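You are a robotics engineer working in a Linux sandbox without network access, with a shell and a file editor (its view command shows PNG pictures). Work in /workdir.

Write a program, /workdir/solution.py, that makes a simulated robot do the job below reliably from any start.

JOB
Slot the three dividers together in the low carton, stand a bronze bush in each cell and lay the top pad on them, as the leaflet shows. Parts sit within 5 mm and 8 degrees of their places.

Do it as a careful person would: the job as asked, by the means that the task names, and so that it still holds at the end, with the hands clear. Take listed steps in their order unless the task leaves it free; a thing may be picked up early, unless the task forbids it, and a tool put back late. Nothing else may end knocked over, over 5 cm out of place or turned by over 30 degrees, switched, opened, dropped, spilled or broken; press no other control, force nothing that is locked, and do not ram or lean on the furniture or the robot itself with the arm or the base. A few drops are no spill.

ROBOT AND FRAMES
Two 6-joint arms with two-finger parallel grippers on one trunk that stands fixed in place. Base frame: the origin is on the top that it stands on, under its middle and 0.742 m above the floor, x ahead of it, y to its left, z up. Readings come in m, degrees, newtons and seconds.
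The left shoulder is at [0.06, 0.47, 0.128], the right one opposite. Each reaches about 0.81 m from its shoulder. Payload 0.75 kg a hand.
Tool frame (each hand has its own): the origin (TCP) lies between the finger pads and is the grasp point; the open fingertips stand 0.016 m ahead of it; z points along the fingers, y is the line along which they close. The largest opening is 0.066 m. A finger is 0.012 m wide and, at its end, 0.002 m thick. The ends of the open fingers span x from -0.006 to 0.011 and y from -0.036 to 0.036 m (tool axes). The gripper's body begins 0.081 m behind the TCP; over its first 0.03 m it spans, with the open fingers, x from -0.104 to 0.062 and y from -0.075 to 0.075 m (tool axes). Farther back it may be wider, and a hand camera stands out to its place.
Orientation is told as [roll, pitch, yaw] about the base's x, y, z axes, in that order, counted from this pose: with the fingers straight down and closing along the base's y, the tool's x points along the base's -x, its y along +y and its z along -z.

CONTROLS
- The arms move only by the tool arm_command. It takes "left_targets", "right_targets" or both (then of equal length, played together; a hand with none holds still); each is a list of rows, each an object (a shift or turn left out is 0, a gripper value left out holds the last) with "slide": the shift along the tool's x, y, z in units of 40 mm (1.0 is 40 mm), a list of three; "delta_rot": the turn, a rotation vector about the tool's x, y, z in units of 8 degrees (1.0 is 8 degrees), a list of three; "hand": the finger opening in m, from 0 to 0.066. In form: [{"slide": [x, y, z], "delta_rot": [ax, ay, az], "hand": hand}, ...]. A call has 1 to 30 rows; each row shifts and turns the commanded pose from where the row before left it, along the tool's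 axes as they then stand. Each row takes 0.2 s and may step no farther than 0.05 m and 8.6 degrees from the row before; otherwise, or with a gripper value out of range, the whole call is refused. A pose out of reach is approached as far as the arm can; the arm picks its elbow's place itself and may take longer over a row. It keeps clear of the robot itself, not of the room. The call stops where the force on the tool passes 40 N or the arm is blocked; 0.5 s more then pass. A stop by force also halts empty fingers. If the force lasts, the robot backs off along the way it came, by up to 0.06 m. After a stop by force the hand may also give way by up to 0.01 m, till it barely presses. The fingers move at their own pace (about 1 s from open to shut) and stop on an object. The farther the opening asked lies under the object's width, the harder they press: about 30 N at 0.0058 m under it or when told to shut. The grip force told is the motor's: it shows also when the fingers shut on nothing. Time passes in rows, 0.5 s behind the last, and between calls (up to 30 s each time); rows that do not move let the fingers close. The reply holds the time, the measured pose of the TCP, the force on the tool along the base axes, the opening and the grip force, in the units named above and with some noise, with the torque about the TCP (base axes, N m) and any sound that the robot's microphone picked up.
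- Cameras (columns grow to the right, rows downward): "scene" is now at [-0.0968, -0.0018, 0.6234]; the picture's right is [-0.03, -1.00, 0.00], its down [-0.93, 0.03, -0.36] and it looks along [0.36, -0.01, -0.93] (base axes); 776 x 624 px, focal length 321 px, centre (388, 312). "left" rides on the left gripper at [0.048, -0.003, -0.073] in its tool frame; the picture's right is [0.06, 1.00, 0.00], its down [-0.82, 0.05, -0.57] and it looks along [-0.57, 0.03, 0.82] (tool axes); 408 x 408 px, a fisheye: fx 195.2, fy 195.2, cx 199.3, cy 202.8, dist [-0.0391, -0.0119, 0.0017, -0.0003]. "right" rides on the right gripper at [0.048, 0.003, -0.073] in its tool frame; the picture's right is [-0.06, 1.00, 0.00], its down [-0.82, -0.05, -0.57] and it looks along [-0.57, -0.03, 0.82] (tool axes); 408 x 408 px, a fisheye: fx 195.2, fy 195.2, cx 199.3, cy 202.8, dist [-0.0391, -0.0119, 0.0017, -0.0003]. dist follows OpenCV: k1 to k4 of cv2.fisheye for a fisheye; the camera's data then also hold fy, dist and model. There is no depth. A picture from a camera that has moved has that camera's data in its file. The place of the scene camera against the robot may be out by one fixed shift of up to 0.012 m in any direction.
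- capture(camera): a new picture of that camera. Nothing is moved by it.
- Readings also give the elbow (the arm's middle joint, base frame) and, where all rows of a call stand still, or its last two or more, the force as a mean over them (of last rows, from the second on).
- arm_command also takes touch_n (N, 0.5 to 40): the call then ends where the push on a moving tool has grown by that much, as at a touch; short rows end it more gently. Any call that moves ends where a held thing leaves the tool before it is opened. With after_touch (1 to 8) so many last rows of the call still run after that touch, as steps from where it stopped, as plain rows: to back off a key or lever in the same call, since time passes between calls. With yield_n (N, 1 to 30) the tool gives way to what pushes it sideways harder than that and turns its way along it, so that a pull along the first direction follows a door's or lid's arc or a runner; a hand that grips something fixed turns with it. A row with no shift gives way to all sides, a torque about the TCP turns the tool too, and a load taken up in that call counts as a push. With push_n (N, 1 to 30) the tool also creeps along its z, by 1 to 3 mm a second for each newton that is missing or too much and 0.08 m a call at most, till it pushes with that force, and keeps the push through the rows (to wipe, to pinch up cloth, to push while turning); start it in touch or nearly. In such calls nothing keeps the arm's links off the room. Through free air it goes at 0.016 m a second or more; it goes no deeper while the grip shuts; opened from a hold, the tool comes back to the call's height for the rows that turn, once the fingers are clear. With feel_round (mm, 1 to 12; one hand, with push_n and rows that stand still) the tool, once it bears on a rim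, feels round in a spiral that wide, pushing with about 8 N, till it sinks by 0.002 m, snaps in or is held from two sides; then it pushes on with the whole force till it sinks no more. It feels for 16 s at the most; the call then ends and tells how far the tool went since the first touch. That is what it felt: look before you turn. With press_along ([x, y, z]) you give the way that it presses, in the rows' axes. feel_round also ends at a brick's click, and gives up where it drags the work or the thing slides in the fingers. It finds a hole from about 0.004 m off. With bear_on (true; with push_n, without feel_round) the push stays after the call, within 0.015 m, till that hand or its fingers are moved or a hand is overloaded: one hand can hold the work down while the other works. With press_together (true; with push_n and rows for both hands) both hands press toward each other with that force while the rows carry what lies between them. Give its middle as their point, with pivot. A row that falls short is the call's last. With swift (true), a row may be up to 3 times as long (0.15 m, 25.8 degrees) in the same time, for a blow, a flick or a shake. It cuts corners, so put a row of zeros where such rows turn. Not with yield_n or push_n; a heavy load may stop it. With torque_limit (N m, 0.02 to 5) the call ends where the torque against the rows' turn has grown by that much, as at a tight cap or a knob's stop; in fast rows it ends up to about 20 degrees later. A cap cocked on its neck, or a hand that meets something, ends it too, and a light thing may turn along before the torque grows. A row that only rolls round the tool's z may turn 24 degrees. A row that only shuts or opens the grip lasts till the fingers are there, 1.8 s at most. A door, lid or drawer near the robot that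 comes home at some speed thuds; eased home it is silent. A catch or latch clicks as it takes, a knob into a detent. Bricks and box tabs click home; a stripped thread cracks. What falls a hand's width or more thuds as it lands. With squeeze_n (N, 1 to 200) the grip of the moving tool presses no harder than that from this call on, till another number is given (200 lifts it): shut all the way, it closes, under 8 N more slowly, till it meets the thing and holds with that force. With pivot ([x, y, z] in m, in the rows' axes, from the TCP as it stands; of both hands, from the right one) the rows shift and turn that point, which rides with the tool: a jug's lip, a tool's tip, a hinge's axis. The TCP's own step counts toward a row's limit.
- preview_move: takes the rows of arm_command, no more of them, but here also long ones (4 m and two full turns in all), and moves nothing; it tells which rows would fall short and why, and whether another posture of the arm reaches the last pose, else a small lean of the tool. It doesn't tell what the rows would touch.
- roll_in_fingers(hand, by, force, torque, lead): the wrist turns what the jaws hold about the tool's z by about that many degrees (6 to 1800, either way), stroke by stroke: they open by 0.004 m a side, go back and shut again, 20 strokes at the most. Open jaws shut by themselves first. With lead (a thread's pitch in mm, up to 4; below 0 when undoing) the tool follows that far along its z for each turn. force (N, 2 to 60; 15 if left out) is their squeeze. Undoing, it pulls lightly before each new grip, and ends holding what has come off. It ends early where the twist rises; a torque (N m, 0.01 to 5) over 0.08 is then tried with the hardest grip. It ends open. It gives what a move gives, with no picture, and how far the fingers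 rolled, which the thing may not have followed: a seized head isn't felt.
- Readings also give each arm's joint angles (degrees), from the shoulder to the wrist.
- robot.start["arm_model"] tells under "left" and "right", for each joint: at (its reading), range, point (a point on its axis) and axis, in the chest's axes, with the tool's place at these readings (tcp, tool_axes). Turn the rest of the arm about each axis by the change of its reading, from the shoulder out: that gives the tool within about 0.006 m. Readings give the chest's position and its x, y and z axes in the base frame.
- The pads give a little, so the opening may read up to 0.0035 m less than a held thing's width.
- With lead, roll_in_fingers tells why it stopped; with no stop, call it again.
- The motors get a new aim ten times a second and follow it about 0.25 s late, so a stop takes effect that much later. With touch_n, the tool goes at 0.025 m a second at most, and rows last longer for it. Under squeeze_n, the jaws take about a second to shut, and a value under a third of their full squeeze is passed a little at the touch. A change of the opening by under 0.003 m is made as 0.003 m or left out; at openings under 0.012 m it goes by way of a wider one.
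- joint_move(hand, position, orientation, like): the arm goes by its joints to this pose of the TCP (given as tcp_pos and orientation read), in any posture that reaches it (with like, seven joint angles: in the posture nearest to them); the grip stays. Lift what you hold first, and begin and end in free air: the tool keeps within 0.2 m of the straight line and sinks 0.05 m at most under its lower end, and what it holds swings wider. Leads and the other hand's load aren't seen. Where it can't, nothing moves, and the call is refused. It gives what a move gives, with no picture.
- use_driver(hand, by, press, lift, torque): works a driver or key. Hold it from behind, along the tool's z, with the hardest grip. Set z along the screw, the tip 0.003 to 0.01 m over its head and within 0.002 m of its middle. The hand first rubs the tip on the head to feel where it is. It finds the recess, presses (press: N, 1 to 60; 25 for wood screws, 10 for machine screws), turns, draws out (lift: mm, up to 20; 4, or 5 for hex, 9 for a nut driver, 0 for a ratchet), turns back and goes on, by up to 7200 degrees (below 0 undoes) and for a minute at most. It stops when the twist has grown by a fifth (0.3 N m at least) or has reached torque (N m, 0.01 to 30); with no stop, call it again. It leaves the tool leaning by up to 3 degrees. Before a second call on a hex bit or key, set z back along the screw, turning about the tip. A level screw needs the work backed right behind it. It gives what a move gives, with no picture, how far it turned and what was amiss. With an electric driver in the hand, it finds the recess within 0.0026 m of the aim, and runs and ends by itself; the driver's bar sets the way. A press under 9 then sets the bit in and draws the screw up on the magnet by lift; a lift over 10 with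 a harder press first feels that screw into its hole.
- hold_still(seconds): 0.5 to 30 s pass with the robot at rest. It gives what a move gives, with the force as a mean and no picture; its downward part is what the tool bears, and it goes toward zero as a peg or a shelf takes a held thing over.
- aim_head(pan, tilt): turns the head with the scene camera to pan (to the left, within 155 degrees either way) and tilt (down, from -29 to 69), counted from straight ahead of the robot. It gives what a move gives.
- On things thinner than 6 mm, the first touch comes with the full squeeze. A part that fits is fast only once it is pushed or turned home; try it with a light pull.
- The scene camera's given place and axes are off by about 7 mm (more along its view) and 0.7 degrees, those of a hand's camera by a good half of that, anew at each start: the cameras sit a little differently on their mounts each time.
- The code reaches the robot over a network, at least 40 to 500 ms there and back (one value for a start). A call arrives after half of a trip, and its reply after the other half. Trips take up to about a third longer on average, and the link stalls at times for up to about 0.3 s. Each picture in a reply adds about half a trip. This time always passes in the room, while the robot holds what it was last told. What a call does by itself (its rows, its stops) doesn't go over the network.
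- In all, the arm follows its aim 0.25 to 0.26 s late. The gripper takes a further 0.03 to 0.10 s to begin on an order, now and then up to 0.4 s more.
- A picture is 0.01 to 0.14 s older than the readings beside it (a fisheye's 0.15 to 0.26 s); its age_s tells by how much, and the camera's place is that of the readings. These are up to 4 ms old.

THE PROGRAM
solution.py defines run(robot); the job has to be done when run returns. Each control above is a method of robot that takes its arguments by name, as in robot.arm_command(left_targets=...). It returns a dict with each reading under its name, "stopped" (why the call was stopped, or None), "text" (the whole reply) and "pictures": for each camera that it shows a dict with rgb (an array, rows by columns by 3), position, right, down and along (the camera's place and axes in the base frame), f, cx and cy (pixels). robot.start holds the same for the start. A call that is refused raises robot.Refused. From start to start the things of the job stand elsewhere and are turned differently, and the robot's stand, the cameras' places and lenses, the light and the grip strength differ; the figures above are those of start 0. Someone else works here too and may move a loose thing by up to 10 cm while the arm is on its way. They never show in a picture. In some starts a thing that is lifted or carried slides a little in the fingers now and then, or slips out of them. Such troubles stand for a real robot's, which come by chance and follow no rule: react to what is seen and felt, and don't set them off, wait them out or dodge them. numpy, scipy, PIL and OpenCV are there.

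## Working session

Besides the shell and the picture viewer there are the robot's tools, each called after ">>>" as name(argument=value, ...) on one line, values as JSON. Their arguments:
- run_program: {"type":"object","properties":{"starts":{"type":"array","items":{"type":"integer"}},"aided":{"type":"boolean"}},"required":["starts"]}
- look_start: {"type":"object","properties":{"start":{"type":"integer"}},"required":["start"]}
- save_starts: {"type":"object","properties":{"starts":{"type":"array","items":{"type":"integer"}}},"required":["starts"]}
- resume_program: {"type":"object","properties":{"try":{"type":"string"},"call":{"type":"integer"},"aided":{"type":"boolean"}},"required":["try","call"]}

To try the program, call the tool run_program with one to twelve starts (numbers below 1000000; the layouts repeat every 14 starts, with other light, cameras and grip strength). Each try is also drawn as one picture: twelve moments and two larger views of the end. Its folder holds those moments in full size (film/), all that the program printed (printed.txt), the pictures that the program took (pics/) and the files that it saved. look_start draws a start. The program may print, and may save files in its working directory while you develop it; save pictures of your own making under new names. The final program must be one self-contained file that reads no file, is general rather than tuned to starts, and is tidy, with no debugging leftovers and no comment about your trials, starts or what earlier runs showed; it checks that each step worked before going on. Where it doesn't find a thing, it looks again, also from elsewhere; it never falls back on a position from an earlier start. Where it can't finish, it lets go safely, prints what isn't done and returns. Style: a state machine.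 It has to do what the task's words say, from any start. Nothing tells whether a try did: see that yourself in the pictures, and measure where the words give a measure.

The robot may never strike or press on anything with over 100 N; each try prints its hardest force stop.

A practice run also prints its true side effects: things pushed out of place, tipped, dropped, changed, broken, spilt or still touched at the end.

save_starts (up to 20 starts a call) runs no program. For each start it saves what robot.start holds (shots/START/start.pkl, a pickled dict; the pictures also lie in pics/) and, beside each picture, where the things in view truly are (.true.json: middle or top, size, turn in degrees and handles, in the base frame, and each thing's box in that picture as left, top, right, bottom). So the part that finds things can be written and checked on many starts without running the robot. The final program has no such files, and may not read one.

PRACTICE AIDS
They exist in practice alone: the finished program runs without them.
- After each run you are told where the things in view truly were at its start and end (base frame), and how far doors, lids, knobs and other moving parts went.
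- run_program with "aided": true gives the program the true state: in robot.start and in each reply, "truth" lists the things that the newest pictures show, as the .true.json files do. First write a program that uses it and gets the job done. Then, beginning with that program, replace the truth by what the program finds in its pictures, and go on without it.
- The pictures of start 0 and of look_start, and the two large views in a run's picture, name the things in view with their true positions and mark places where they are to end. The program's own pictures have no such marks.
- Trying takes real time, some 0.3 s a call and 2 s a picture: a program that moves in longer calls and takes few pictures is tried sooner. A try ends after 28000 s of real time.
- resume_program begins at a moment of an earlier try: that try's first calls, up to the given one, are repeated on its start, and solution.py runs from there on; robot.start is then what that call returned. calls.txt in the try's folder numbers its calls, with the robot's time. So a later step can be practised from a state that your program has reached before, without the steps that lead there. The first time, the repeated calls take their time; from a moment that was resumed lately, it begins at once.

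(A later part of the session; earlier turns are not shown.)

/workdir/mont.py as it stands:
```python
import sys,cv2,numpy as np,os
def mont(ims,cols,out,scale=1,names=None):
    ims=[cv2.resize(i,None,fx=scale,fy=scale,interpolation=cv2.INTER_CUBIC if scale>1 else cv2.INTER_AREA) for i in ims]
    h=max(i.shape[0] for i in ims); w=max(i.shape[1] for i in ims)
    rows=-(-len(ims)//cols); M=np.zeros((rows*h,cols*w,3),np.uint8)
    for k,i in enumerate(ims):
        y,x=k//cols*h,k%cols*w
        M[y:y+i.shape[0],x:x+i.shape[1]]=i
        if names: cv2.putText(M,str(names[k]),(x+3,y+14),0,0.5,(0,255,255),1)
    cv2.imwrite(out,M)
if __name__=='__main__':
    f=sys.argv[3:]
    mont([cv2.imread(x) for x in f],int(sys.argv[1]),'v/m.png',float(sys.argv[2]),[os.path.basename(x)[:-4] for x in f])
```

```bash
cd /workdir && cat src/j_bench.py src/k_plan.py
```

```text
# --------------------------------------------------------------------------
# The bench: the robot, the things, and looking at them
# --------------------------------------------------------------------------

ON_ITS_SIDE = pose(BUSH_RADIUS * Z, rot(-Y * math.pi / 2))
ON_END = pose(BUSH_LENGTH / 2 * Z)
GROOVES = [pose((0, k * HOLDER_PITCH, HOLDER_FLOOR)) for k in (-1, 0, 1)]
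JUST_FOUND = doubt((5, 5, 0.15), (0.1, 0.1, 6))
IN_GROOVE = doubt((1.5, 0.4, 0.3), (1.0, 0.2, 0.4))
STILL = np.zeros(6)


def turned(stance, period, step):
    return [flat_pose(0, 0, 0, yaw * DEG) @ stance for yaw in range(0, period, step)]


def viewpoint(arm, spot, azimuth, tilt, distance, aside=-0.08):
    """The tool pose from which the hand's camera sees a spot, clear of the fingers."""
    R = rot(Z * azimuth) @ rot(-Y * tilt) @ FINGERS_DOWN
    return pose(spot - R @ (arm.camera.local[:3, 3] + distance * unit((aside, 0, 1))), R)


def outward(arm, spot):
    return heading(spot - SHOULDER[arm.side])


class View:
    """A picture, the camera that took it, and how exactly that camera can place a thing."""

    def __init__(self, picture, camera, noise):
        self.picture, self.camera, self.noise = picture, camera, noise


class Bench:
    def __init__(self, robot):
        self.robot, self.errors = robot, Filter()
        self.arms = [Arm(self.errors, side, self.call, robot.start) for side in SIDES]
        self.head = Frame(self.errors, np.zeros(6))
        self.scene_camera = Frame(self.errors, doubt((8, 8, 10), 0.7), self.head)
        self.table = Frame(self.errors, doubt((0, 0, 7), 0))
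        self.carton = Thing(self.errors, "carton", CARTON)
        self.holder = Thing(self.errors, "divider holder", HOLDER)
        self.long_divider = Thing(self.errors, "long divider", LONG_DIVIDER)
        self.short_dividers = [Thing(self.errors, "short divider", SHORT_DIVIDER) for _ in range(2)]
        self.bushes = [Thing(self.errors, "bush", BUSH) for _ in range(6)]
        self.pad = Thing(self.errors, "top pad", PAD)
        self.dividers = [self.long_divider] + self.short_dividers
        self.things = [self.carton, self.holder, self.pad] + self.dividers + self.bushes
        self.leaflet = None

    def call(self, name, **arguments):
        try:
            reply = getattr(self.robot, name)(**arguments)
        except self.robot.Refused as refusal:
            raise Hindered(f"{name} was refused: {refusal}") from None
        for arm in self.arms:
            if f"{arm.side}_tcp_pos" in reply:
                arm.read(reply)
        return reply

    def other(self, arm):
        return self.arms[self.arms[0] is arm]

    def borne_by(self, parent):
        return [thing for thing in self.things if thing.parent is parent]

    def located(self):
        """The things whose places are known."""
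        lost = self.borne_by(None)
        return [thing for thing in self.things if thing not in lost and thing.parent not in lost]

    def bodies(self, without=()):
        """[(shape, pose)] of all that is located."""
        bodies = [(thing.shape, thing.pose) for thing in self.located() if thing not in without]
        return bodies + ([(BATTENS, self.carton.pose)] if self.carton.parent else [])

    # ---- Moving about

    def room(self, arm, without=()):
        held = self.borne_by(arm)
        boxes = [(box, T) for shape, T in self.bodies(held + list(without)) for box in shape.boxes]
        boxes += ROBOT_BOXES + [(block(3000, 3000, -500, 0), self.table.pose)]
        if self.leaflet is not None:
            boxes.append((LEAFLET_AND_STAND, self.leaflet))
        load = [np.r_[point, 1 * MM] for thing in held for point in apply(thing.local, thing.shape.outline(X)[0][::6])]
        return Room(arm, boxes, self.other(arm).balls(), np.reshape(load, (-1, 4)))

    def way(self, arm, stops):
        """A free way to the first of these joint angles from which the arm can go on to the others, or None."""
        if any(q is None for q in stops):
            return None
        for path in itertools.islice(self.room(arm).routes(arm.q, stops[0], arm.width), 0, 9, 4):
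            if arm.can_follow(path + stops[1:]):
                return path
        return None

    def can_reach(self, arm, poses):
        return self.way(arm, [arm.joints_for(T) for T in poses]) is not None

    def travel(self, arm, q):
        if q is None or np.abs(q - arm.q).max() > 1.5 * DEG:
            path = self.way(arm, [q])
            if path is None:
                raise Hindered(f"the {arm.side} arm has no free way")
            arm.follow(path)

    def park(self):
        """Takes both arms out of the way, first one that is not hemmed in."""
        first = self.arms[0]
        free = any(self.room(first).routes(first.q, first.home, first.width))
        for arm in self.arms if free else self.arms[::-1]:
            self.travel(arm, arm.home)
            if not arm.aim_known:
                arm.renew_aim()
            if not self.borne_by(arm):
                arm.grip(FULLY_OPEN)

    # ---- Looking

    def look(self, arm=None):
        """A view from an arm's camera or from the head, with the robot's own parts masked."""
        picture = Picture(self.call("capture", camera=arm.side if arm else "scene")["pictures"][arm.side if arm else "scene"])
        if arm:
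            hide_fingers(picture, arm.camera.local, arm.width)
            view = View(picture, arm.camera, doubt(0.15, 0.12))
        else:
            self.head.local = picture.told_pose
            view = View(picture, self.scene_camera, doubt(1.2, 0.7))
        for each in self.arms:
            if each is not arm:
                hide_balls(picture, carried(inv(view.camera.pose), each.balls()))
        return view

    def sight(self, view, without=()):
        return Sight(view.picture, view.camera.pose, self.bodies(without))

    def in_sight(self, view, thing):
        """Whether enough of a thing should show in a view to judge it by."""
        return Outline(self.sight(view, [thing]), thing.shape, thing.pose).share.sum() > 10

    def fit(self, view, thing, play=STILL, whole=False):
        """Fits a thing that may have moved by play; whole takes in what it bears."""
        borne = self.borne_by(thing) if whole else []
        shape = Group([(thing.shape, np.eye(4))] + [(each.shape, each.local) for each in borne])
        H = thing.slope() - carried_over(inv(view.camera.pose) @ thing.pose) @ view.camera.slope()
        spread = H @ self.errors.P @ H.T + thing.play(play) + np.diag(view.noise ** 2)
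        fit = fit_shape(self.sight(view, [thing] + borne), shape, thing.pose, spread)
        return fit, H, spread, offset(thing.pose, fit.pose)

    def look_round(self, arm, spot, angles):
        """Yields views of a spot, one for each (swivel, tilt, distance) that the arm can take."""
        for swivel, tilt, distance in angles:
            for farther in (0, 0.03, 0.06):
                q = arm.joints_for(viewpoint(arm, spot, outward(arm, spot) + swivel * DEG, tilt * DEG, distance + farther))
                path = q is not None and self.room(arm).gap(q, arm.width) > 15 * MM and self.way(arm, [q])
                if path:
                    arm.follow(path)
                    yield self.look(arm)
                    break
        self.park()

    def measure(self, view, thing, play=STILL, whole=False, support=0.55):
        """Corrects the beliefs by a view of a thing, and tells whether the thing was seen."""
        fit, H, spread, shift = self.fit(view, thing, play, whole)
        if fit.support < support or shift @ np.linalg.solve(spread, shift) > 40:
            return False
        thing.loosen(play)
        self.errors.correct(H, spread, shift, fit.information)
        return True

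    def take_stock(self, view):
        """Notes what has left its place on the table, and searches the view for all that is lost."""
        for thing in self.borne_by(self.table):
            fit, _, _, shift = self.fit(view, thing, JUST_FOUND / 3, whole=True)
            if fit.count > 8 and (fit.support < 0.45 or norm(shift[:3]) > 5 * MM or norm(shift[3:]) > 6 * DEG):
                thing.parent = None
        for thing in self.borne_by(None):
            self.search(view, thing)

    def search(self, view, thing):
        """Searches the table in a view for a lost thing, and tells whether it was found."""
        picture, camera = view.picture, inv(self.table.pose) @ view.camera.pose
        evidence = np.clip((warmth(picture.rgb) - 0.06) / 0.1, 0, 1) * picture.usable
        for shape, T in self.bodies() + ([] if self.leaflet is None else [(LEAFLET, self.leaflet)]):
            evidence[grown(silhouette(picture, shape, inv(view.camera.pose) @ T), 2) > 0] = 0
        parts = [(thing.shape, np.eye(4))] + [(each.shape, each.local) for each in self.borne_by(thing)]
        shape = Group(parts + [(BATTENS, np.eye(4))] * (thing is self.carton))
        candidates = []
        for stances in STANCES[thing.shape]:
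            for cover, T in distinct(matches(picture, camera, evidence, shape, stances), 4):
                thing.put(self.table, T, JUST_FOUND)
                fit = self.fit(view, thing, whole=True)[0]
                candidates.append((cover + fit.support, T))
        merit, T = max(candidates, key=lambda candidate: candidate[0], default=(0, None))
        if merit > 1.15:
            thing.put(self.table, T, JUST_FOUND * (2, 2, 1, 1, 1, 1))
            if self.measure(view, thing, whole=True, support=0.45):
                return True
        thing.parent = None
        return False


STANCES = {CARTON: [turned(np.eye(4), 180, 6)], HOLDER: [turned(np.eye(4), 360, 6)],
           PAD: [turned(np.eye(4), 180, 6)], BUSH: [turned(ON_ITS_SIDE, 180, 10), [ON_END]],
           LONG_DIVIDER: [], SHORT_DIVIDER: []}


# --------------------------------------------------------------------------
# Choosing how to hold a thing and where to look from
# --------------------------------------------------------------------------

PINCH = np.array([4, 0, 8.5]) * MM
HALF_TURN = flat_pose(0, 0, 0, math.pi)
LEAST_GAP = 1.5 * MM


class Hold:
    """A way to hold a thing: its pose in the tool's frame, its width, and the opening to take it with."""

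    def __init__(self, spot, tilt, width, opening, cost=0.0, turn=0):
        tool = pose(np.array(spot) * MM, rot(X * turn * DEG) @ rot(Y * tilt * DEG) @ FINGERS_DOWN)
        self.local = pose(PINCH) @ inv(tool)
        self.width, self.opening, self.cost = width, opening, cost

    def squared(self, local):
        """The pose in the tool's frame that a thing takes from local as the fingers close on it."""
        error = local @ inv(self.local)
        error = pose(PINCH, swing(error[:3, 1], Y)) @ shifted(error, -PINCH)
        return shifted(error, -Y * apply(error, PINCH)[1]) @ self.local

    def fits(self, width):
        """Whether fingers that have stopped at this opening hold the thing."""
        return max(1.2 * MM, self.width - 5 * MM) < width < self.width + 3 * MM


# A bush is taken aslant near one end, so that the hand stays over the table both
# where the bush lies and where it stands.  A short divider is taken beside its slot.
HOLDS = {
    LONG_DIVIDER: [Hold((0, 0, 41), tilt, CARD, 22 * MM, abs(tilt) / 40) for tilt in (0, -20, 20)],
    SHORT_DIVIDER: [Hold((x, 0, 42), 0, CARD, 20 * MM, cost) for x, cost in ((-18, 0), (18, 0.5))],
    PAD: [Hold((0, 0, 19), tilt, CARD, 26 * MM, abs(tilt) / 40) for tilt in (0, -20, 20, -35, 35)],
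    BUSH: [Hold((0, 0, 14), tilt, 2 * BUSH_RADIUS, opening * MM, abs(tilt - 47) / 30 + (50 - opening) / 30)
           for tilt in (47, 42, 55, 62) for opening in (50, 42)],
}
# Holds that only serve to lay a bush where it can be taken properly: by its sides or by its ends.
SHIFTING_HOLDS = [hold for tilt in (90, 70, 110, 55, 125) for hold in (
    Hold((0, 0, 0), tilt, 2 * BUSH_RADIUS, 48 * MM, abs(tilt - 90) / 60),
    Hold((0, 0, 12), tilt, 2 * BUSH_RADIUS, 39 * MM, abs(tilt - 90) / 60 + 0.5),
    Hold((11, 0, 0), tilt, BUSH_LENGTH, 63 * MM, abs(tilt - 90) / 60 + 0.5, turn=90))]


def guises(shape, T):
    """The poses that are the same as T for this shape."""
    if shape is not BUSH:
        return [T, T @ HALF_TURN]
    axis = T[:3, 2]
    if abs(axis[2]) > 0.7:
        return [pose(T[:3, 3], swing(Z, axis * np.sign(axis[2])) @ rot(Z * yaw * DEG)) for yaw in range(0, 360, 15)]
    across = unit(np.cross(axis, Z))
    return [pose(T[:3, 3], np.c_[np.cross(across, axis), s * across, s * axis] @ rot(Z * roll * DEG))
            for s in (1, -1) for roll in (0, -9, 9, -18, 18, -26, 26)]


def effort(room, T, width, rise):
    """How awkward it is to come straight down to the tool pose T from so high; infinite if impossible."""
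    path = [room.arm.joints_for(shifted(T, Z * height)) for height in np.linspace(0, rise, 5 if rise else 1)]
    if any(q is None for q in path) or norm(offset(room.arm.pose_at(path[0]), T)[3:]) > 0.5 * DEG:
        return math.inf
    gaps = np.array([room.gap(q, width) for q in path])
    if gaps.min() < LEAST_GAP or np.abs(np.diff(path, axis=0)).max(initial=0) > 30 * DEG:
        return math.inf
    return (np.mean(10 * MM / (gaps + 2 * MM)) + 4 * DEG / (min(map(joint_room, path)) + 0.5 * DEG)
            + (20 * DEG / min(q[4] for q in path)) ** 2 + 15 * DEG / min(q[2] for q in path))


def by_ease(options):
    """The values of the possible ones among options (cost, values...), the cheapest first."""
    return [values for cost, *values in sorted(options, key=lambda option: option[0]) if cost < math.inf]
```

```bash
cd /workdir && cat src/l_job.py; cat dev.py sim.py sm.sh
```

```text
# --------------------------------------------------------------------------
# The job, as a state machine: each state returns the next one
# --------------------------------------------------------------------------

MOVED = doubt((4, 4, 0.1), (0.1, 0.1, 10))
JOSTLED = doubt((0.5, 0.5, 0.05), (0.05, 0.05, 0.4))
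GRIPPED = doubt((0.8, 0.2, 0.8), (0.4, 1.5, 0.4))
SLID = doubt((1.5, 0.05, 1.5), (0.1, 3.0, 0.1))
SET_DOWN = doubt((1.5, 1.5, 0.5), (1.0, 1.0, 1.5))
MOST_SETBACKS = 25
GAUGING_VIEWS = ((0, 0, 0.18), (-50, 0, 0.15), (50, 0, 0.15), (70, 30, 0.16), (-70, 30, 0.16), (0, 25, 0.15))
HUNTING_VIEWS = ((0, 0, 0.2), (-65, 35, 0.22), (0, 38, 0.22), (65, 35, 0.22))

SEATS = {LONG_DIVIDER: [pose(CARTON_FLOOR * Z)],
         SHORT_DIVIDER: [flat_pose(x, 0, CARTON_FLOOR, math.pi / 2) for x in (-SLOT_X, SLOT_X)],
         BUSH: [flat_pose(*cell, CARTON_FLOOR + BUSH_LENGTH / 2, 0) for cell in CELLS],
         PAD: [pose((CARTON_FLOOR + BUSH_LENGTH) * Z)]}
# Turned by so much, a divider passes the carton's rim with room to spare.
TWISTS = {LONG_DIVIDER: 20 * DEG, SHORT_DIVIDER: 26 * DEG, BUSH: 0, PAD: 0}


class Job:
    def __init__(self, robot):
        self.bench = Bench(robot)
        self.arm = self.thing = self.hold = self.guise = self.seat = self.watcher = None
        self.packed = []

    def run(self):
        state, setbacks = self.set_up, 0
        while state:
            try:
                state = state()
            except Hindered as setback:
                print(f"Setback: {setback}.")
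                setbacks += 1
                state = self.recover if setbacks < MOST_SETBACKS else None

    # ---- States

    def set_up(self):
        bench = self.bench
        bench.call("aim_head", pan=0, tilt=68)
        view = bench.look()
        bench.leaflet = find_leaflet(view.picture, view.camera.pose, 0)
        bench.park()
        for arm in bench.arms:
            shots = []
            for width in (25 * MM, FULLY_OPEN):
                arm.grip(width)
                shots.append((bench.look(arm).picture, arm.width))
            arm.camera.local, trust = locate_camera_on_hand(arm.camera.local, shots)
        for divider, groove in zip(bench.dividers, GROOVES):
            divider.put(bench.holder, groove, IN_GROOVE)
        bench.take_stock(bench.look())
        for arm in bench.arms:
            for view in bench.look_round(arm, apply(bench.carton.pose, CARTON_HEIGHT * Z), GAUGING_VIEWS):
                bench.measure(view, bench.carton)
        self.spots = [thing.local[:2, 3] for thing in bench.borne_by(bench.table)]
        return self.survey

    def survey(self):
        bench = self.bench
        bench.park()
        self.watcher = None
        bench.take_stock(bench.look())
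        return self.choose

    def choose(self):
        bench = self.bench
        left = [thing for thing in bench.dividers + bench.bushes + [bench.pad] if thing not in self.packed]
        if not left:
            return None
        due = [thing for thing in left if thing.shape is left[0].shape and thing in bench.located()]
        options = []
        for arm, hold in itertools.product(bench.arms, HOLDS[left[0].shape]):
            putting = min(option[0] for option in self.ways_to_seat(arm, left[0], hold.local, hold.width))
            for thing in due:
                options += [(cost + putting, *rest) for cost, *rest in self.ways_to_take(arm, thing, thing.pose, hold)]
        if self.adopt(options):
            return self.pick
        if left[0].shape is BUSH and self.adopt(way for arm, thing, hold in itertools.product(bench.arms, due, SHIFTING_HOLDS)
                                                for way in self.ways_to_take(arm, thing, thing.pose, hold)):
            return self.pick
        print("cannot take", left[0].name)
        return None

    def adopt(self, options):
        for self.arm, self.thing, self.hold, self.guise in by_ease(options)[:16]:
            if self.bench.can_reach(self.arm, [self.over_thing(height * MM) for height in (70, 45, 20, -3)]):
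                return True
        return False

    def pick(self):
        bench, arm, thing, hold = self.bench, self.arm, self.thing, self.hold
        arm.grip(FULLY_OPEN)
        bench.travel(arm, arm.joints_for(self.over_thing(70 * MM)))
        self.eye(MOVED)
        arm.glide(self.over_thing(35 * MM))
        self.eye(JOSTLED)
        arm.grip(hold.opening)
        arm.settle(self.over_thing(28 * MM), PINCH, 2 * MM, 4 * MM, 2 * DEG)
        arm.glide(self.over_thing(4 * MM), 5 * MM)
        self.eye(JOSTLED)
        arm.settle(self.over_thing(0), PINCH, 1 * MM, 1.2 * MM)
        arm.grip(0)
        if not hold.fits(arm.width):
            raise Hindered(f"the fingers missed the {thing.name}")
        thing.put(arm, hold.squared(inv(arm.pose) @ thing.pose @ self.guise), GRIPPED)
        arm.rise(75 * MM)
        return self.carry

    def carry(self):
        bench, arm, thing = self.bench, self.arm, self.thing
        self.watch(SLID)
        if self.hold in SHIFTING_HOLDS:
            return self.lay_aside
        for self.seat, in by_ease(self.ways_to_seat(arm, thing, thing.local, self.hold.width)):
            if bench.can_reach(arm, [self.over_seat(self.rim() + height, 1) for height in (18 * MM, -6 * MM)]):
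                break
        else:
            raise Hindered(f"the {thing.name} cannot be seated as it is held")
        bench.travel(arm, arm.joints_for(self.over_seat(self.rim() + 18 * MM, 1)))
        if thing.shape is not BUSH and not self.watcher:
            self.post_watcher()
        return self.enter

    def enter(self):
        rim = self.rim()
        self.watch(SLID, carton=True)
        self.lower(rim + 18 * MM, rim + 7 * MM, 1)
        self.watch(SLID / 3, carton=True)
        self.arm.settle(self.over_seat(rim + 3.5 * MM, 1), self.foot(), 1.2 * MM, 2 * MM, 1 * DEG)
        self.lower(rim + 3.5 * MM, rim - 5 * MM, 1)
        return self.insert

    def insert(self):
        bench, arm, thing = self.bench, self.arm, self.thing
        start = self.rim() - 7 * MM
        if thing.shape is not PAD:
            arm.glide(self.over_seat(start + 1.5 * MM), 3 * MM)
            self.watch(SLID / 2, carton=True)
            arm.settle(self.over_seat(start), self.foot(), 0.9 * MM, 2 * MM, 1 * DEG)
        end = self.release_height(bench.room(arm), self.over_seat(0), self.hold.width) if thing.shape is BUSH else -1 * MM
        self.lower(start, end)
        self.watch(SLID / 2, carton=True)
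        astray = offset(self.over_seat(max(end, 0)) @ thing.local, thing.pose)
        if norm(astray[:3]) > 4 * MM or norm(astray[3:]) > 5 * DEG:
            raise Hindered(f"the {thing.name} did not go home")
        return self.release

    def release(self):
        arm, thing = self.arm, self.thing
        arm.grip(self.hold.width + 9 * MM)
        thing.put(self.bench.carton, self.seat, SET_DOWN)
        if thing.shape is not BUSH:
            arm.grip(20 * MM)
        arm.rise(60 * MM)
        arm.grip(FULLY_OPEN)
        return self.check

    def check(self):
        bench, thing = self.bench, self.thing
        for arm in filter(None, (self.watcher, self.arm)):
            view = bench.look(arm)
            bench.measure(view, bench.carton, JOSTLED / 2)
            seen = bench.measure(view, thing, support=0.65)
            for divider in bench.dividers:
                if divider in self.packed and thing is not bench.pad:
                    bench.measure(view, divider, doubt((0.4, 0.4, 0.05), (0.3, 0.3, 2)))
        if not seen:
            thing.parent = None
            raise Hindered(f"the {thing.name} is not in its place")
        self.packed.append(thing)
        return self.survey

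    def lay_aside(self):
        bench, arm, thing = self.bench, self.arm, self.thing

        def over_place(height):
            return bench.table.pose @ shifted(place, Z * height) @ inv(thing.local)

        for place, in by_ease(self.ways_to_lay())[:16]:
            if bench.can_reach(arm, [over_place(50 * MM), over_place(0)]):
                break
        else:
            raise Hindered(f"there is no room to lay the {thing.name} down")
        bench.travel(arm, arm.joints_for(over_place(50 * MM)))
        arm.glide(over_place(8 * MM))
        self.watch(SLID)
        for height in (4 * MM, 1.5 * MM, -0.5 * MM):
            arm.glide(over_place(height), 2 * MM)
        arm.grip(self.hold.opening)
        thing.put(bench.table, place, MOVED / 2)
        arm.rise(70 * MM)
        return self.survey

    def ways_to_lay(self):
        bench, arm, thing = self.bench, self.arm, self.thing
        room = bench.room(arm)
        for a, b in itertools.combinations_with_replacement(self.spots, 2):
            spot = pose((*(a + b) / 2, 0))
            if box_gap(carried(bench.table.pose @ spot, np.array([[0, 0, 50, 48]]) * MM), room.corners, room.poses) < 0:
                continue
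            for stance in turned(ON_ITS_SIDE, 360, 30):
                T = bench.table.pose @ spot @ stance
                laying = effort(room, T @ inv(thing.local), self.hold.opening, 70 * MM)
                hold = HOLDS[BUSH][0]
                taking = min(effort(room, U @ inv(hold.local), hold.opening, 70 * MM) for U in (T, T @ pose(rotation=rot(X * math.pi))))
                yield laying + 2 * taking + norm(T[:3, 3] - thing.pose[:3, 3]), spot @ stance

    def recover(self):
        bench = self.bench
        for arm in bench.arms:
            if bench.borne_by(arm) and not self.hold.fits(arm.width):
                self.thing.parent = None
            if not bench.borne_by(arm) and arm is self.arm:
                arm.grip(max(arm.width, self.hold.opening))
            if arm.pose[2, 3] < 0.13:
                arm.rise(0.135 - arm.pose[2, 3])
            if not arm.aim_known:
                arm.renew_aim()
        if self.watcher:
            watcher, self.watcher = self.watcher, None
            bench.travel(watcher, watcher.home)
        return self.carry if self.thing and self.thing.parent is self.arm else self.survey

    # ---- Looking at the thing at hand

    def eye(self, play):
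        bench, thing = self.bench, self.thing
        view = bench.look(self.arm)
        if thing.parent is bench.holder:
            seen = bench.measure(view, bench.holder, play, whole=True) and bench.measure(view, thing)
        else:
            seen = bench.measure(view, thing, play)
        if not seen:
            raise Hindered(f"the {thing.name} is no longer where it was")

    def watch(self, play, carton=False):
        bench, thing = self.bench, self.thing
        thing.loosen(play)
        for arm in filter(None, (self.watcher, self.arm)):
            view = bench.look(arm)
            if carton:
                bench.measure(view, bench.carton)
            if bench.in_sight(view, thing) and not any(bench.measure(view, thing, more * SLID) for more in (0, 2, 5)):
                raise Hindered(f"the {thing.name} is not seen in the fingers")

    def post_watcher(self):
        bench, watcher = self.bench, self.bench.other(self.arm)
        room, spot = bench.room(watcher), apply(bench.carton.pose, CARTON_HEIGHT * Z)
        seated = carried(self.over_seat(0), HAND_BALLS)
        room.other_arm = np.r_[room.other_arm, seated, seated + (0, 0, 0.04, 0), seated + (0, 0, 0.08, 0)]
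        face = (self.over_seat(0, 0.6) @ self.thing.local)[:3, 1]
        poses = [viewpoint(watcher, spot, heading(face) + azimuth * DEG, 40 * DEG, distance, -0.3)
                 for azimuth in (-40, -20, 0, 20, 40, 140, 160, 180, 200, 220) for distance in (0.22, 0.25, 0.28)]
        for T, in by_ease((effort(room, T, FULLY_OPEN, 0) + 5 * norm(T[:3, 3] - spot), T) for T in poses):
            if bench.can_reach(watcher, [T]):
                watcher.grip(FULLY_OPEN)
                bench.travel(watcher, watcher.joints_for(T))
                self.watcher = watcher
                return

    # ---- Poses on the way

    def lower(self, start, end, slack=0):
        for height in np.linspace(start, end, math.ceil((start - end) / (4.5 * MM)) + 1)[1:]:
            T = self.over_seat(height, slack)
            for _ in range(3):
                self.arm.glide(T, 2.5 * MM)
                if self.arm.miss(T, self.foot())[2] < 3.2 * MM or height < 0:
                    break
            else:
                raise Hindered(f"the {self.thing.name} caught on an edge")

    def foot(self):
        return apply(self.thing.local, -Z * BUSH_LENGTH / 2 * (self.thing.shape is BUSH))

    def rim(self):
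        """How high over its seat the held thing clears the carton's rim."""
        return CARTON_HEIGHT - CARTON_FLOOR - BUSH_LENGTH * (self.thing.shape is PAD)

    def over_thing(self, height):
        return shifted(self.thing.pose @ self.guise @ inv(self.hold.local), Z * height)

    def over_seat(self, height, slack=0):
        """The tool's pose with the held thing so high over its seat; with slack, kept off the rim."""
        bench, shape, spot = self.bench, self.thing.shape, self.seat[:3, 3]
        shift = Z * height
        if shape is SHORT_DIVIDER:
            slots = apply(bench.long_divider.local, [(x, 0, 36 * MM) for x in (-SLOT_X, SLOT_X)])
            shift += min(slots - spot, key=norm) * (1, 0.5, 0)
        elif shape is BUSH:
            walls = [(CARTON, np.eye(4))] + [(divider.shape, divider.local) for divider in bench.dividers]
            room = Group(walls).hit(spot + 15 * MM * Z, np.array([X, Y, -X, -Y]))[0]
            shift[:2] = np.clip((room[:2] - room[2:]) / 2, -3 * MM, 3 * MM) + np.sign(spot[:2].round(3)) * (0.6 - 2.6 * slack) * MM
        seat = shifted(self.seat, shift) @ flat_pose(0, 0, 0, slack * TWISTS[shape])
        return bench.carton.pose @ seat @ inv(self.thing.local)

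    def free_seat(self, thing):
        taken = [each.local for each in self.packed if each.shape is thing.shape]
        return next(T for T in SEATS[thing.shape] if all(norm(T[:2, 3] - U[:2, 3]) > 15 * MM for U in taken))

    def release_height(self, room, T, width):
        fingers = finger_balls(width + 9 * MM)
        return next((height for height in np.arange(15, 60) * MM
                     if box_gap(carried(shifted(T, Z * height), fingers), room.corners, room.poses) > 3 * MM), 60 * MM)

    def ways_to_seat(self, arm, thing, local, width):
        room = self.bench.room(arm, [thing])
        for guise in guises(thing.shape, self.free_seat(thing)):
            T = self.bench.carton.pose @ guise @ inv(local)
            low = self.release_height(room, T, width) if thing.shape is BUSH else 0
            yield effort(room, shifted(T, Z * low), width + 9 * MM, 75 * MM - low), guise

    def ways_to_take(self, arm, thing, T, hold):
        room = self.bench.room(arm, [thing])
        for guise in guises(thing.shape, T):
            tool = guise @ inv(hold.local)
            yield (hold.cost + 2 * abs(tool[2, 1]) + effort(room, tool, hold.opening, 70 * MM),
                   arm, thing, hold, inv(T) @ guise)


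def run(robot):
    Job(robot).run()
import pickle,cv2,numpy as np,glob,json
from mont import mont
np.set_printoptions(precision=2,suppress=True,linewidth=200)
def load(run):
    st,L=pickle.load(open(glob.glob(f'runs/{run}/log.pkl')[0],'rb'))
    return st,L
def pic(r,c):
    p=dict(r['pictures'][c])
    if p['rgb'].ndim<3: p['rgb']=cv2.imdecode(p['rgb'],1)
    return p
def shot(s):
    d=pickle.load(open(f'shots/{s}/start.pkl','rb')); d['truth']=json.load(open(f'shots/{s}/pics/000_scene.true.json'))['things']; return d
def src(*names):
    return ''.join(open(f).read() for f in sorted(glob.glob('src/*.py')) if f[4] in names[0])
def draw(p,outlines,k=2,box=None):
    im=(255*(p.rgb[...,::-1].clip(0,255)/255)**0.8).astype(np.uint8); im[p.usable==0,0]=70
    x0,y0,x1,y1=box or (0,0,im.shape[1],im.shape[0])
    im=cv2.resize(im[y0:y1,x0:x1],None,fx=k,fy=k,interpolation=cv2.INTER_CUBIC)
    for o,c in zip(outlines,[(0,255,0),(0,0,255),(255,255,0),(255,0,255)]*9):
        for u in (o.uv if hasattr(o,'uv') else o):
            x,y=((u-[x0,y0]+.5)*k-.5).round().astype(int)
            if 0<=x<im.shape[1] and 0<=y<im.shape[0]: cv2.circle(im,(x,y),1,c,-1)
    return im
def dims(G,shape,views,fix=(),free=True,reach=3):
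    """least-squares corrections of the shape's coordinates"""
    rows=[];keys={}
    for p,T,oth in views:
        o=G['Outline'](p,shape,T,oth,T[:3,2])
        if len(o.uv)<5: continue
        idx=[np.argmin(((shape.points-q)**2).sum(1)) for q in o.points]; tg=shape.tangents[idx]
        miss,tr=G['assign'](*o.steps(p,reach),np.zeros(len(idx)),reach/3)
        sl=p.slope(G['apply'](T,o.points),o.normals)@T[:3,:3]; J=np.c_[sl,np.cross(o.points,sl)]; D=np.zeros((len(idx),80))
        for i,(q,t) in enumerate(zip(o.points,tg)):
            if abs(t).max()<.999: continue
            for a in range(3):
                if abs(t[a])<.1:
                    k=keys.setdefault((a,round(abs(q[a])*1000,2)),len(keys)); D[i,k]=sl[i,a]*(np.sign(q[a]) if a<2 else 1)*1e-3
        w=np.sqrt(tr*o.share); J=J*w[:,None];D=D*w[:,None];m=miss*w
        if free:
            Q=np.linalg.qr(J)[0]; D=D-Q@(Q.T@D); m=m-Q@(Q.T@m)
        rows.append((D,m))
    D=np.vstack([r[0] for r in rows]);m=np.concatenate([r[1] for r in rows]);H=D.T@D+np.eye(80)*.5
    for k in fix: H[keys[k],keys[k]]+=1e8
    x=np.linalg.solve(H,D.T@m);sg=np.sqrt(np.diag(np.linalg.inv(H)))
    print('rms',m.std(),'; '.join(f"{'xyz'[k[0]]}{k[1]}->{k[1]+x[i]:.2f}({sg[i]:.2f})" for k,i in sorted(keys.items())))
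class Run:
    def __init__(s,run,G):
        s.dir=glob.glob(f'runs/{run}')[0]; s.G=G; s.F=pickle.load(open(s.dir+'/fits.pkl','rb')); s.start,s.L=load(run)
    def picture(s,call):
        n,kw,r=s.L[call-1]; c=kw['camera']; d=dict(r['pictures'][c]); fs=sorted(glob.glob(f'{s.dir}/pics/*.png'),key=lambda f:int(f.split('/')[-1].split('_')[0]))
        fs=fs[-sum(l[0]=='capture' for l in s.L):]
        d['rgb']=cv2.imread(fs[sum(l[0]=='capture' for l in s.L[:call])-1])[...,::-1]; return s.G['Picture'](d)
    def get(s,i):
        f=s.F[i]; G=s.G; p=s.picture(f['call']); p.usable=cv2.imdecode(f['usable'],0)
        return p,G['Group']([(G[n],T) for n,T in f['shape']]),[(G[n],T) for n,T in f['others']],f
    def show(s,i,size=480,zoom=None,guess=False):
        p,sh,oth,f=s.get(i); G=s.G; si=G['Sight'](p,f['camera'],oth); o=[G['Outline'](si,sh,f[k]) for k in ('pose','guess')[:1+guess]]
        uv=p.project(G['apply'](si.to_camera@f['pose'],np.vstack(sh.hulls))).clip(0,p.usable.shape[::-1]); c=(uv.min(0)+uv.max(0))/2; h=int(min(204,zoom or max(np.ptp(uv,axis=0))/2+25)); c=np.clip(c,h,np.array(p.usable.shape[::-1])-h).astype(int)
        im=draw(p,o,size/2/h,(*(c-h),*(c+h))); cv2.putText(im,f"f{i} {f['cam']} {f['name']} {f['support']:.2f}",(3,14),0,.5,(0,255,255),1); return im
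from dev import *
exec(src('abcdefghijklmnop'))
class Fake:
    class Refused(Exception): pass
    def __init__(s,st): s.start=st
    def preview_move(s,**k): return {'text':'ok'}
def world(n):
    st=shot(n); j=Job(Fake(st)); b=j.bench; T=st['truth']; g=lambda k:[t for t in T if k in t['name']]
    z=g('holder')[0]['foot_top_z'][0]; b.table.local=pose(Z*z)
    fp=lambda t,d=0:flat_pose(*t['centre'][:2],0,(t['yaw']+d)*DEG)
    b.carton.put(b.table,fp(g('carton')[0]),STILL); b.pad.put(b.table,fp(g('pad')[0]),STILL)
    H=fp(g('holder')[0]); H=H if apply(inv(H),g('long')[0]['centre'])[1]<0 else H@HALF_TURN
    b.holder.put(b.table,H,STILL)
    for d,G in zip(b.dividers,GROOVES): d.put(b.holder,G,STILL)
    for d,t in zip(b.bushes,g('bush')): d.put(b.table,fp(t,90)@ON_ITS_SIDE,STILL)
    p=Picture(st['pictures']['scene']); b.leaflet=find_leaflet(p,p.told_pose,0)
    for a in b.arms: a.q=a.home.copy(); a.aim=forward(a.side,a.q)
    return j,b
#!/bin/sh
# summary of runs
for d in runs/$1*; do echo "== $d $(grep -c '\] check' $d/printed.txt) checks; $(tail -1 $d/printed.txt)"; grep -n -E 'Setback| NO s|CRASH|Error|REFUSED|LOST|False|NOTE [0-9]+ (arm|joint)|chi(1[5-9]|[2-9][0-9]) |cannot|Not done|Done' $d/printed.txt | cut -c1-${3:-170} | head -${2:-14}; done
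```

>>> run_program(starts=[100,101,102,103,104,105,106,107,108,109,110,111], aided=true)

```text
start 100: the program ran to its end; ended at 412 s after 296 calls; force stops 0; side effects: none; picture: runs/011_start100/film.png
truly, at the start (base frame, m): long divider middle [0.207, -0.189, 0.027], turned 88.0 degrees; short divider middle [0.167, -0.187, 0.027], turned 88.0 degrees; short divider middle [0.127, -0.186, 0.027], turned 88.0 degrees; bronze bush middle [0.219, 0.093, 0.006], turned -60.0 degrees; bronze bush middle [0.134, 0.276, 0.006], turned -60.0 degrees; bronze bush middle [0.294, 0.229, 0.006], turned 47.0 degrees; bronze bush middle [0.259, -0.083, 0.006], turned 49.0 degrees; bronze bush middle [0.146, 0.185, 0.006], turned -140.0 degrees; bronze bush middle [0.211, 0.267, 0.006], turned 99.0 degrees; top pad middle [-0.102, 0.31, 0.004], turned 126.0 degrees; divider holder middle [0.167, -0.187, 0.003], turned 88.0 degrees; low carton middle [0.115, 0.07, 0.023], turned 84.0 degrees
truly, at the end (base frame, m): long divider middle [0.115, 0.071, 0.021], turned 85.0 degrees; short divider middle [0.169, -0.193, 0.027], turned 88.0 degrees; short divider middle [0.117, 0.09, 0.021], turned -11.0 degrees; bronze bush middle [0.219, 0.093, 0.006], turned -60.0 degrees; bronze bush middle [0.134, 0.276, 0.006], turned -60.0 degrees; bronze bush middle [0.294, 0.229, 0.006], turned 47.0 degrees; bronze bush middle [0.259, -0.083, 0.006], turned 49.0 degrees; bronze bush middle [0.146, 0.185, 0.006], turned -140.0 degrees; bronze bush middle [0.211, 0.267, 0.006], turned 99.0 degrees; top pad middle [-0.102, 0.31, 0.004], turned 126.0 degrees; low carton middle [0.115, 0.07, 0.023], turned 84.0 degrees; divider holder middle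 [0.169, -0.188, 0.003], turned 88.0 degrees; leaflet middle [-0.212, 0.004, 0.124], turned 101.0 degrees
the last pose)
   NOTE 286 preview_move right hand would fall short: row 1, 2, 3, 4, 5, 6, 7, 8, 9, 10, 11, 12 (row 1: the arm is stretched; short by 0.015 m and 13.0 degrees; another posture of the arm reaches the last pose)
   NOTE 287 preview_move right hand would fall short: row 1, 2, 3, 4, 5, 6 (row 1: the arm is stretched; short by 0.015 m and 13.0 degrees; another posture of the arm reaches the last pose)
Setback: the right arm has no free way.
[397s c287] recover
   NOTE 288 preview_move right hand would fall short: row 1, 2, 3, 4, 5, 6, 7, 8, 9, 10, 11, 12, 13 (row 1: the arm is stretched; short by 0.014 m and 11.0 degrees; another posture of the arm reaches the last pose)
   NOTE 289 preview_move right hand would fall short: row 1, 2, 3, 4, 5, 6, 7, 8, 9, 10, 11, 12 (row 1: the arm is stretched; short by 0.015 m and 13.0 degrees; another posture of the arm reaches the last pose)
   NOTE 290 preview_move right hand would fall short: row 1, 2, 3, 4, 5, 6 (row 1: the arm is stretched; short by 0.015 m and 13.0 degrees; another posture of the arm reaches the last pose)
Setback: the right arm has no free way.
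[397s c290] recover
   NOTE 291 preview_move right hand would fall short: row 1, 2, 3, 4, 5, 6, 7, 8, 9, 10, 11, 12, 13 (row 1: the arm is stretched; short by 0.014 m and 11.0 degrees; another posture of the arm reaches the last pose)
   NOTE 292 preview_move right hand would fall short: row 1, 2, 3, 4, 5, 6, 7, 8, 9, 10, 11, 12 (row 1: the arm is stretched; short by 0.015 m and 13.0 degrees; another posture of the arm reaches the last pose)
   NOTE 293 preview_move right hand would fall short: row 1, 2, 3, 4, 5, 6 (row 1: the arm is stretched; short by 0.015 m and 13.0 degrees; another posture of the arm reaches the last pose)
Setback: the right arm has no free way.
[397s c293] recover
   NOTE 294 preview_move right hand would fall short: row 1, 2, 3, 4, 5, 6, 7, 8, 9, 10, 11, 12, 13 (row 1: the arm is stretched; short by 0.014 m and 11.0 degrees; another posture of the arm reaches the last pose)
   NOTE 295 preview_move right hand would fall short: row 1, 2, 3, 4, 5, 6, 7, 8, 9, 10, 11, 12 (row 1: the arm is stretched; short by 0.015 m and 13.0 degrees; another posture of the arm reaches the last pose)
   NOTE 296 preview_move right hand would fall short: row 1, 2, 3, 4, 5, 6 (row 1: the arm is stretched; short by 0.015 m and 13.0 degrees; another posture of the arm reaches the last pose)
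Setback: the right arm has no free way.
cpu 35.30065366

start 101: the program ran to its end; ended at 2187 s after 923 calls; force stops 0; side effects: none; picture: runs/011_start101/film.png
truly, at the start (base frame, m): long divider middle [0.253, -0.225, 0.034], turned 78.0 degrees; short divider middle [0.213, -0.217, 0.034], turned 78.0 degrees; short divider middle [0.174, -0.208, 0.034], turned 78.0 degrees; bronze bush middle [0.045, 0.089, 0.013], turned 154.0 degrees; bronze bush middle [0.326, 0.109, 0.013], turned -152.0 degrees; bronze bush middle [0.101, 0.194, 0.013], turned 155.0 degrees; bronze bush middle [0.207, -0.101, 0.013], turned 44.0 degrees; bronze bush middle [0.132, 0.271, 0.013], turned 105.0 degrees; bronze bush middle [0.241, 0.008, 0.013], turned -172.0 degrees; top pad middle [0.248, 0.25, 0.011], turned -19.0 degrees; low carton middle [0.14, 0.057, 0.03], turned 87.0 degrees; divider holder middle [0.213, -0.217, 0.01], turned 78.0 degrees
truly, at the end (base frame, m): long divider middle [0.14, 0.057, 0.028], turned 87.0 degrees; short divider middle [0.213, -0.217, 0.034], turned 78.0 degrees; short divider middle [0.154, -0.057, 0.022], turned 46.0 degrees; bronze bush middle [0.045, 0.089, 0.013], turned 154.0 degrees; bronze bush middle [0.326, 0.109, 0.013], turned -152.0 degrees; bronze bush middle [0.101, 0.194, 0.013], turned 155.0 degrees; bronze bush middle [0.207, -0.101, 0.013], turned 44.0 degrees; bronze bush middle [0.132, 0.271, 0.013], turned 105.0 degrees; bronze bush middle [0.241, 0.008, 0.013], turned -172.0 degrees; top pad middle [0.248, 0.25, 0.011], turned -19.0 degrees; divider holder middle [0.213, -0.217, 0.01], turned 78.0 degrees; low carton middle [0.14, 0.057, 0.03], turned 87.0 degrees
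tback: the fingers missed the short divider.
[1904s c818] recover
[1910s c821] survey
[1916s c825] choose
[1916s c826] pick right short divider [ 216. -215.   10.] [ 10.  -3.  87.  -1.  97. -11.] 0.0656
   f181 right divider holder@table ok s0.84 n276 chi0 -0.1 -0.1 -0.0 -0.1 0.0 0.1
   f182 right short divider@divider holder ok s0.74 n26 chi0 0.0 -0.0 0.0 0.0 0.0 0.0
   f183 right divider holder@table ok s0.82 n296 chi0 0.1 0.3 0.0 -0.1 -0.0 -0.1
   f184 right short divider@divider holder ok s0.70 n22 chi0 -0.0 0.0 0.0 -0.0 -0.0 -0.0
   settle 9 False [ 65.3 -16.8  15.6] 9.2
   f185 right divider holder@table ok s0.84 n231 chi1 0.3 -0.3 0.2 0.1 -0.0 -0.1
   f186 right short divider@divider holder ok s0.59 n16 chi0 -0.0 -0.0 -0.0 0.0 -0.0 0.0
   settle 9 False [ 65.  -16.6  15.5] 9.4
   grip 0.0 25.1
Setback: the fingers missed the short divider.
[1998s c853] recover
[2004s c856] survey
[2010s c860] choose
[2010s c861] pick right short divider [ 216. -215.   10.] [ 10.  -3.  87.  -1.  97. -12.] 0.0659
   f187 right divider holder@table ok s0.84 n276 chi0 -0.1 -0.1 0.1 -0.1 0.1 0.1
   f188 right short divider@divider holder ok s0.72 n25 chi0 0.0 -0.0 0.0 0.0 0.0 0.0
   f189 right divider holder@table ok s0.82 n287 chi1 -0.3 0.6 -0.0 -0.1 0.0 0.0
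   f190 right short divider@divider holder ok s0.70 n22 chi0 -0.0 0.0 0.0 0.0 -0.0 -0.0
   settle 9 False [ 63.9 -16.   14.2] 9.5
   f191 right divider holder@table ok s0.85 n234 chi2 0.2 -0.5 0.3 0.2 0.1 -0.1
   f192 right short divider@divider holder ok s0.57 n16 chi0 -0.0 -0.0 -0.0 0.0 -0.0 0.0
   settle 9 False [ 64.5 -15.1  14.8] 9.3
   grip 0.0 22.7
Setback: the fingers missed the short divider.
[2093s c888] recover
[2098s c891] survey
[2105s c895] choose
[2105s c896] pick right short divider [ 216. -215.   10.] [ 10.  -3.  87.  -1.  97. -12.] 0.0656
   f193 right divider holder@table ok s0.85 n276 chi0 0.4 0.1 0.0 -0.1 -0.0 0.1
   f194 right short divider@divider holder ok s0.71 n24 chi0 -0.0 0.0 -0.0 0.0 -0.0 0.0
   f195 right divider holder@table ok s0.83 n288 chi1 -0.1 0.6 -0.1 -0.1 0.0 -0.1
   f196 right short divider@divider holder ok s0.73 n20 chi0 -0.1 0.0 0.0 0.0 -0.0 -0.0
   settle 9 False [ 65.6 -14.5  15.1] 9.6
   f197 right divider holder@table ok s0.84 n237 chi1 -0.5 -0.2 0.1 0.2 0.0 0.0
   f198 right short divider@divider holder ok s0.59 n18 chi0 -0.1 -0.0 -0.1 0.0 -0.1 0.0
   settle 9 False [ 65.3 -14.8  15.1] 9.4
   grip 0.0 25.8
Setback: the fingers missed the short divider.
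cpu 89.507085817

start 102: the program ran to its end; ended at 359 s after 291 calls; force stops 0; side effects: none; picture: runs/011_start102/film.png
truly, at the start (base frame, m): long divider middle [0.283, -0.237, 0.03], turned 107.0 degrees; short divider middle [0.245, -0.249, 0.03], turned 107.0 degrees; short divider middle [0.206, -0.261, 0.03], turned 107.0 degrees; bronze bush middle [0.312, -0.104, 0.009], turned -87.0 degrees; bronze bush middle [0.259, 0.095, 0.009], turned 81.0 degrees; bronze bush middle [0.21, 0.321, 0.009], turned 18.0 degrees; bronze bush middle [0.299, -0.008, 0.009], turned 168.0 degrees; bronze bush middle [0.109, 0.164, 0.009], turned -26.0 degrees; bronze bush middle [0.201, 0.404, 0.009], turned -175.0 degrees; top pad middle [0.007, 0.158, 0.007], turned -110.0 degrees; divider holder middle [0.245, -0.249, 0.006], turned 107.0 degrees; low carton middle [0.171, -0.028, 0.026], turned 92.0 degrees
truly, at the end (base frame, m): long divider middle [0.17, -0.028, 0.024], turned 92.0 degrees; short divider middle [0.172, -0.047, 0.024], turned -178.0 degrees; short divider middle [0.201, -0.141, -0.004], turned -124.0 degrees; bronze bush middle [0.312, -0.104, 0.009], turned -87.0 degrees; bronze bush middle [0.259, 0.095, 0.009], turned 81.0 degrees; bronze bush middle [0.21, 0.321, 0.009], turned 18.0 degrees; bronze bush middle [0.299, -0.008, 0.009], turned 168.0 degrees; bronze bush middle [0.109, 0.164, 0.009], turned -26.0 degrees; bronze bush middle [0.201, 0.404, 0.009], turned -175.0 degrees; top pad middle [0.007, 0.158, 0.007], turned -110.0 degrees; divider holder middle [0.245, -0.249, 0.006], turned 107.0 degrees; low carton middle [0.171, -0.028, 0.026], turned 92.0 degrees; leaflet middle [-0.174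, -0.092, 0.127], turned 97.0 degrees
s; another posture of the arm reaches the last pose)
   NOTE 282 preview_move right hand would fall short: row 18, 19, 20, 21, 22, 23, 24 (row 18: joint 6 at its end (1 is at the shoulder); short by 0.008 m and 4.0 degrees; another posture of the arm reaches the last pose)
Setback: the right arm has no free way.
[346s c282] recover
   NOTE 283 preview_move right hand would fall short: row 14, 15, 16, 17, 18, 19, 20 (row 14: joint 6 at its end (1 is at the shoulder); short by 0.015 m and 7.0 degrees; another posture of the arm reaches the last pose)
   NOTE 284 preview_move right hand would fall short: row 14, 15, 16, 17, 18, 19, 20 (row 14: joint 6 at its end (1 is at the shoulder); short by 0.012 m and 6.0 degrees; another posture of the arm reaches the last pose)
   NOTE 285 preview_move right hand would fall short: row 18, 19, 20, 21, 22, 23, 24 (row 18: joint 6 at its end (1 is at the shoulder); short by 0.008 m and 4.0 degrees; another posture of the arm reaches the last pose)
Setback: the right arm has no free way.
[346s c285] recover
   NOTE 286 preview_move right hand would fall short: row 14, 15, 16, 17, 18, 19, 20 (row 14: joint 6 at its end (1 is at the shoulder); short by 0.015 m and 7.0 degrees; another posture of the arm reaches the last pose)
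   NOTE 287 preview_move right hand would fall short: row 14, 15, 16, 17, 18, 19, 20 (row 14: joint 6 at its end (1 is at the shoulder); short by 0.012 m and 6.0 degrees; another posture of the arm reaches the last pose)
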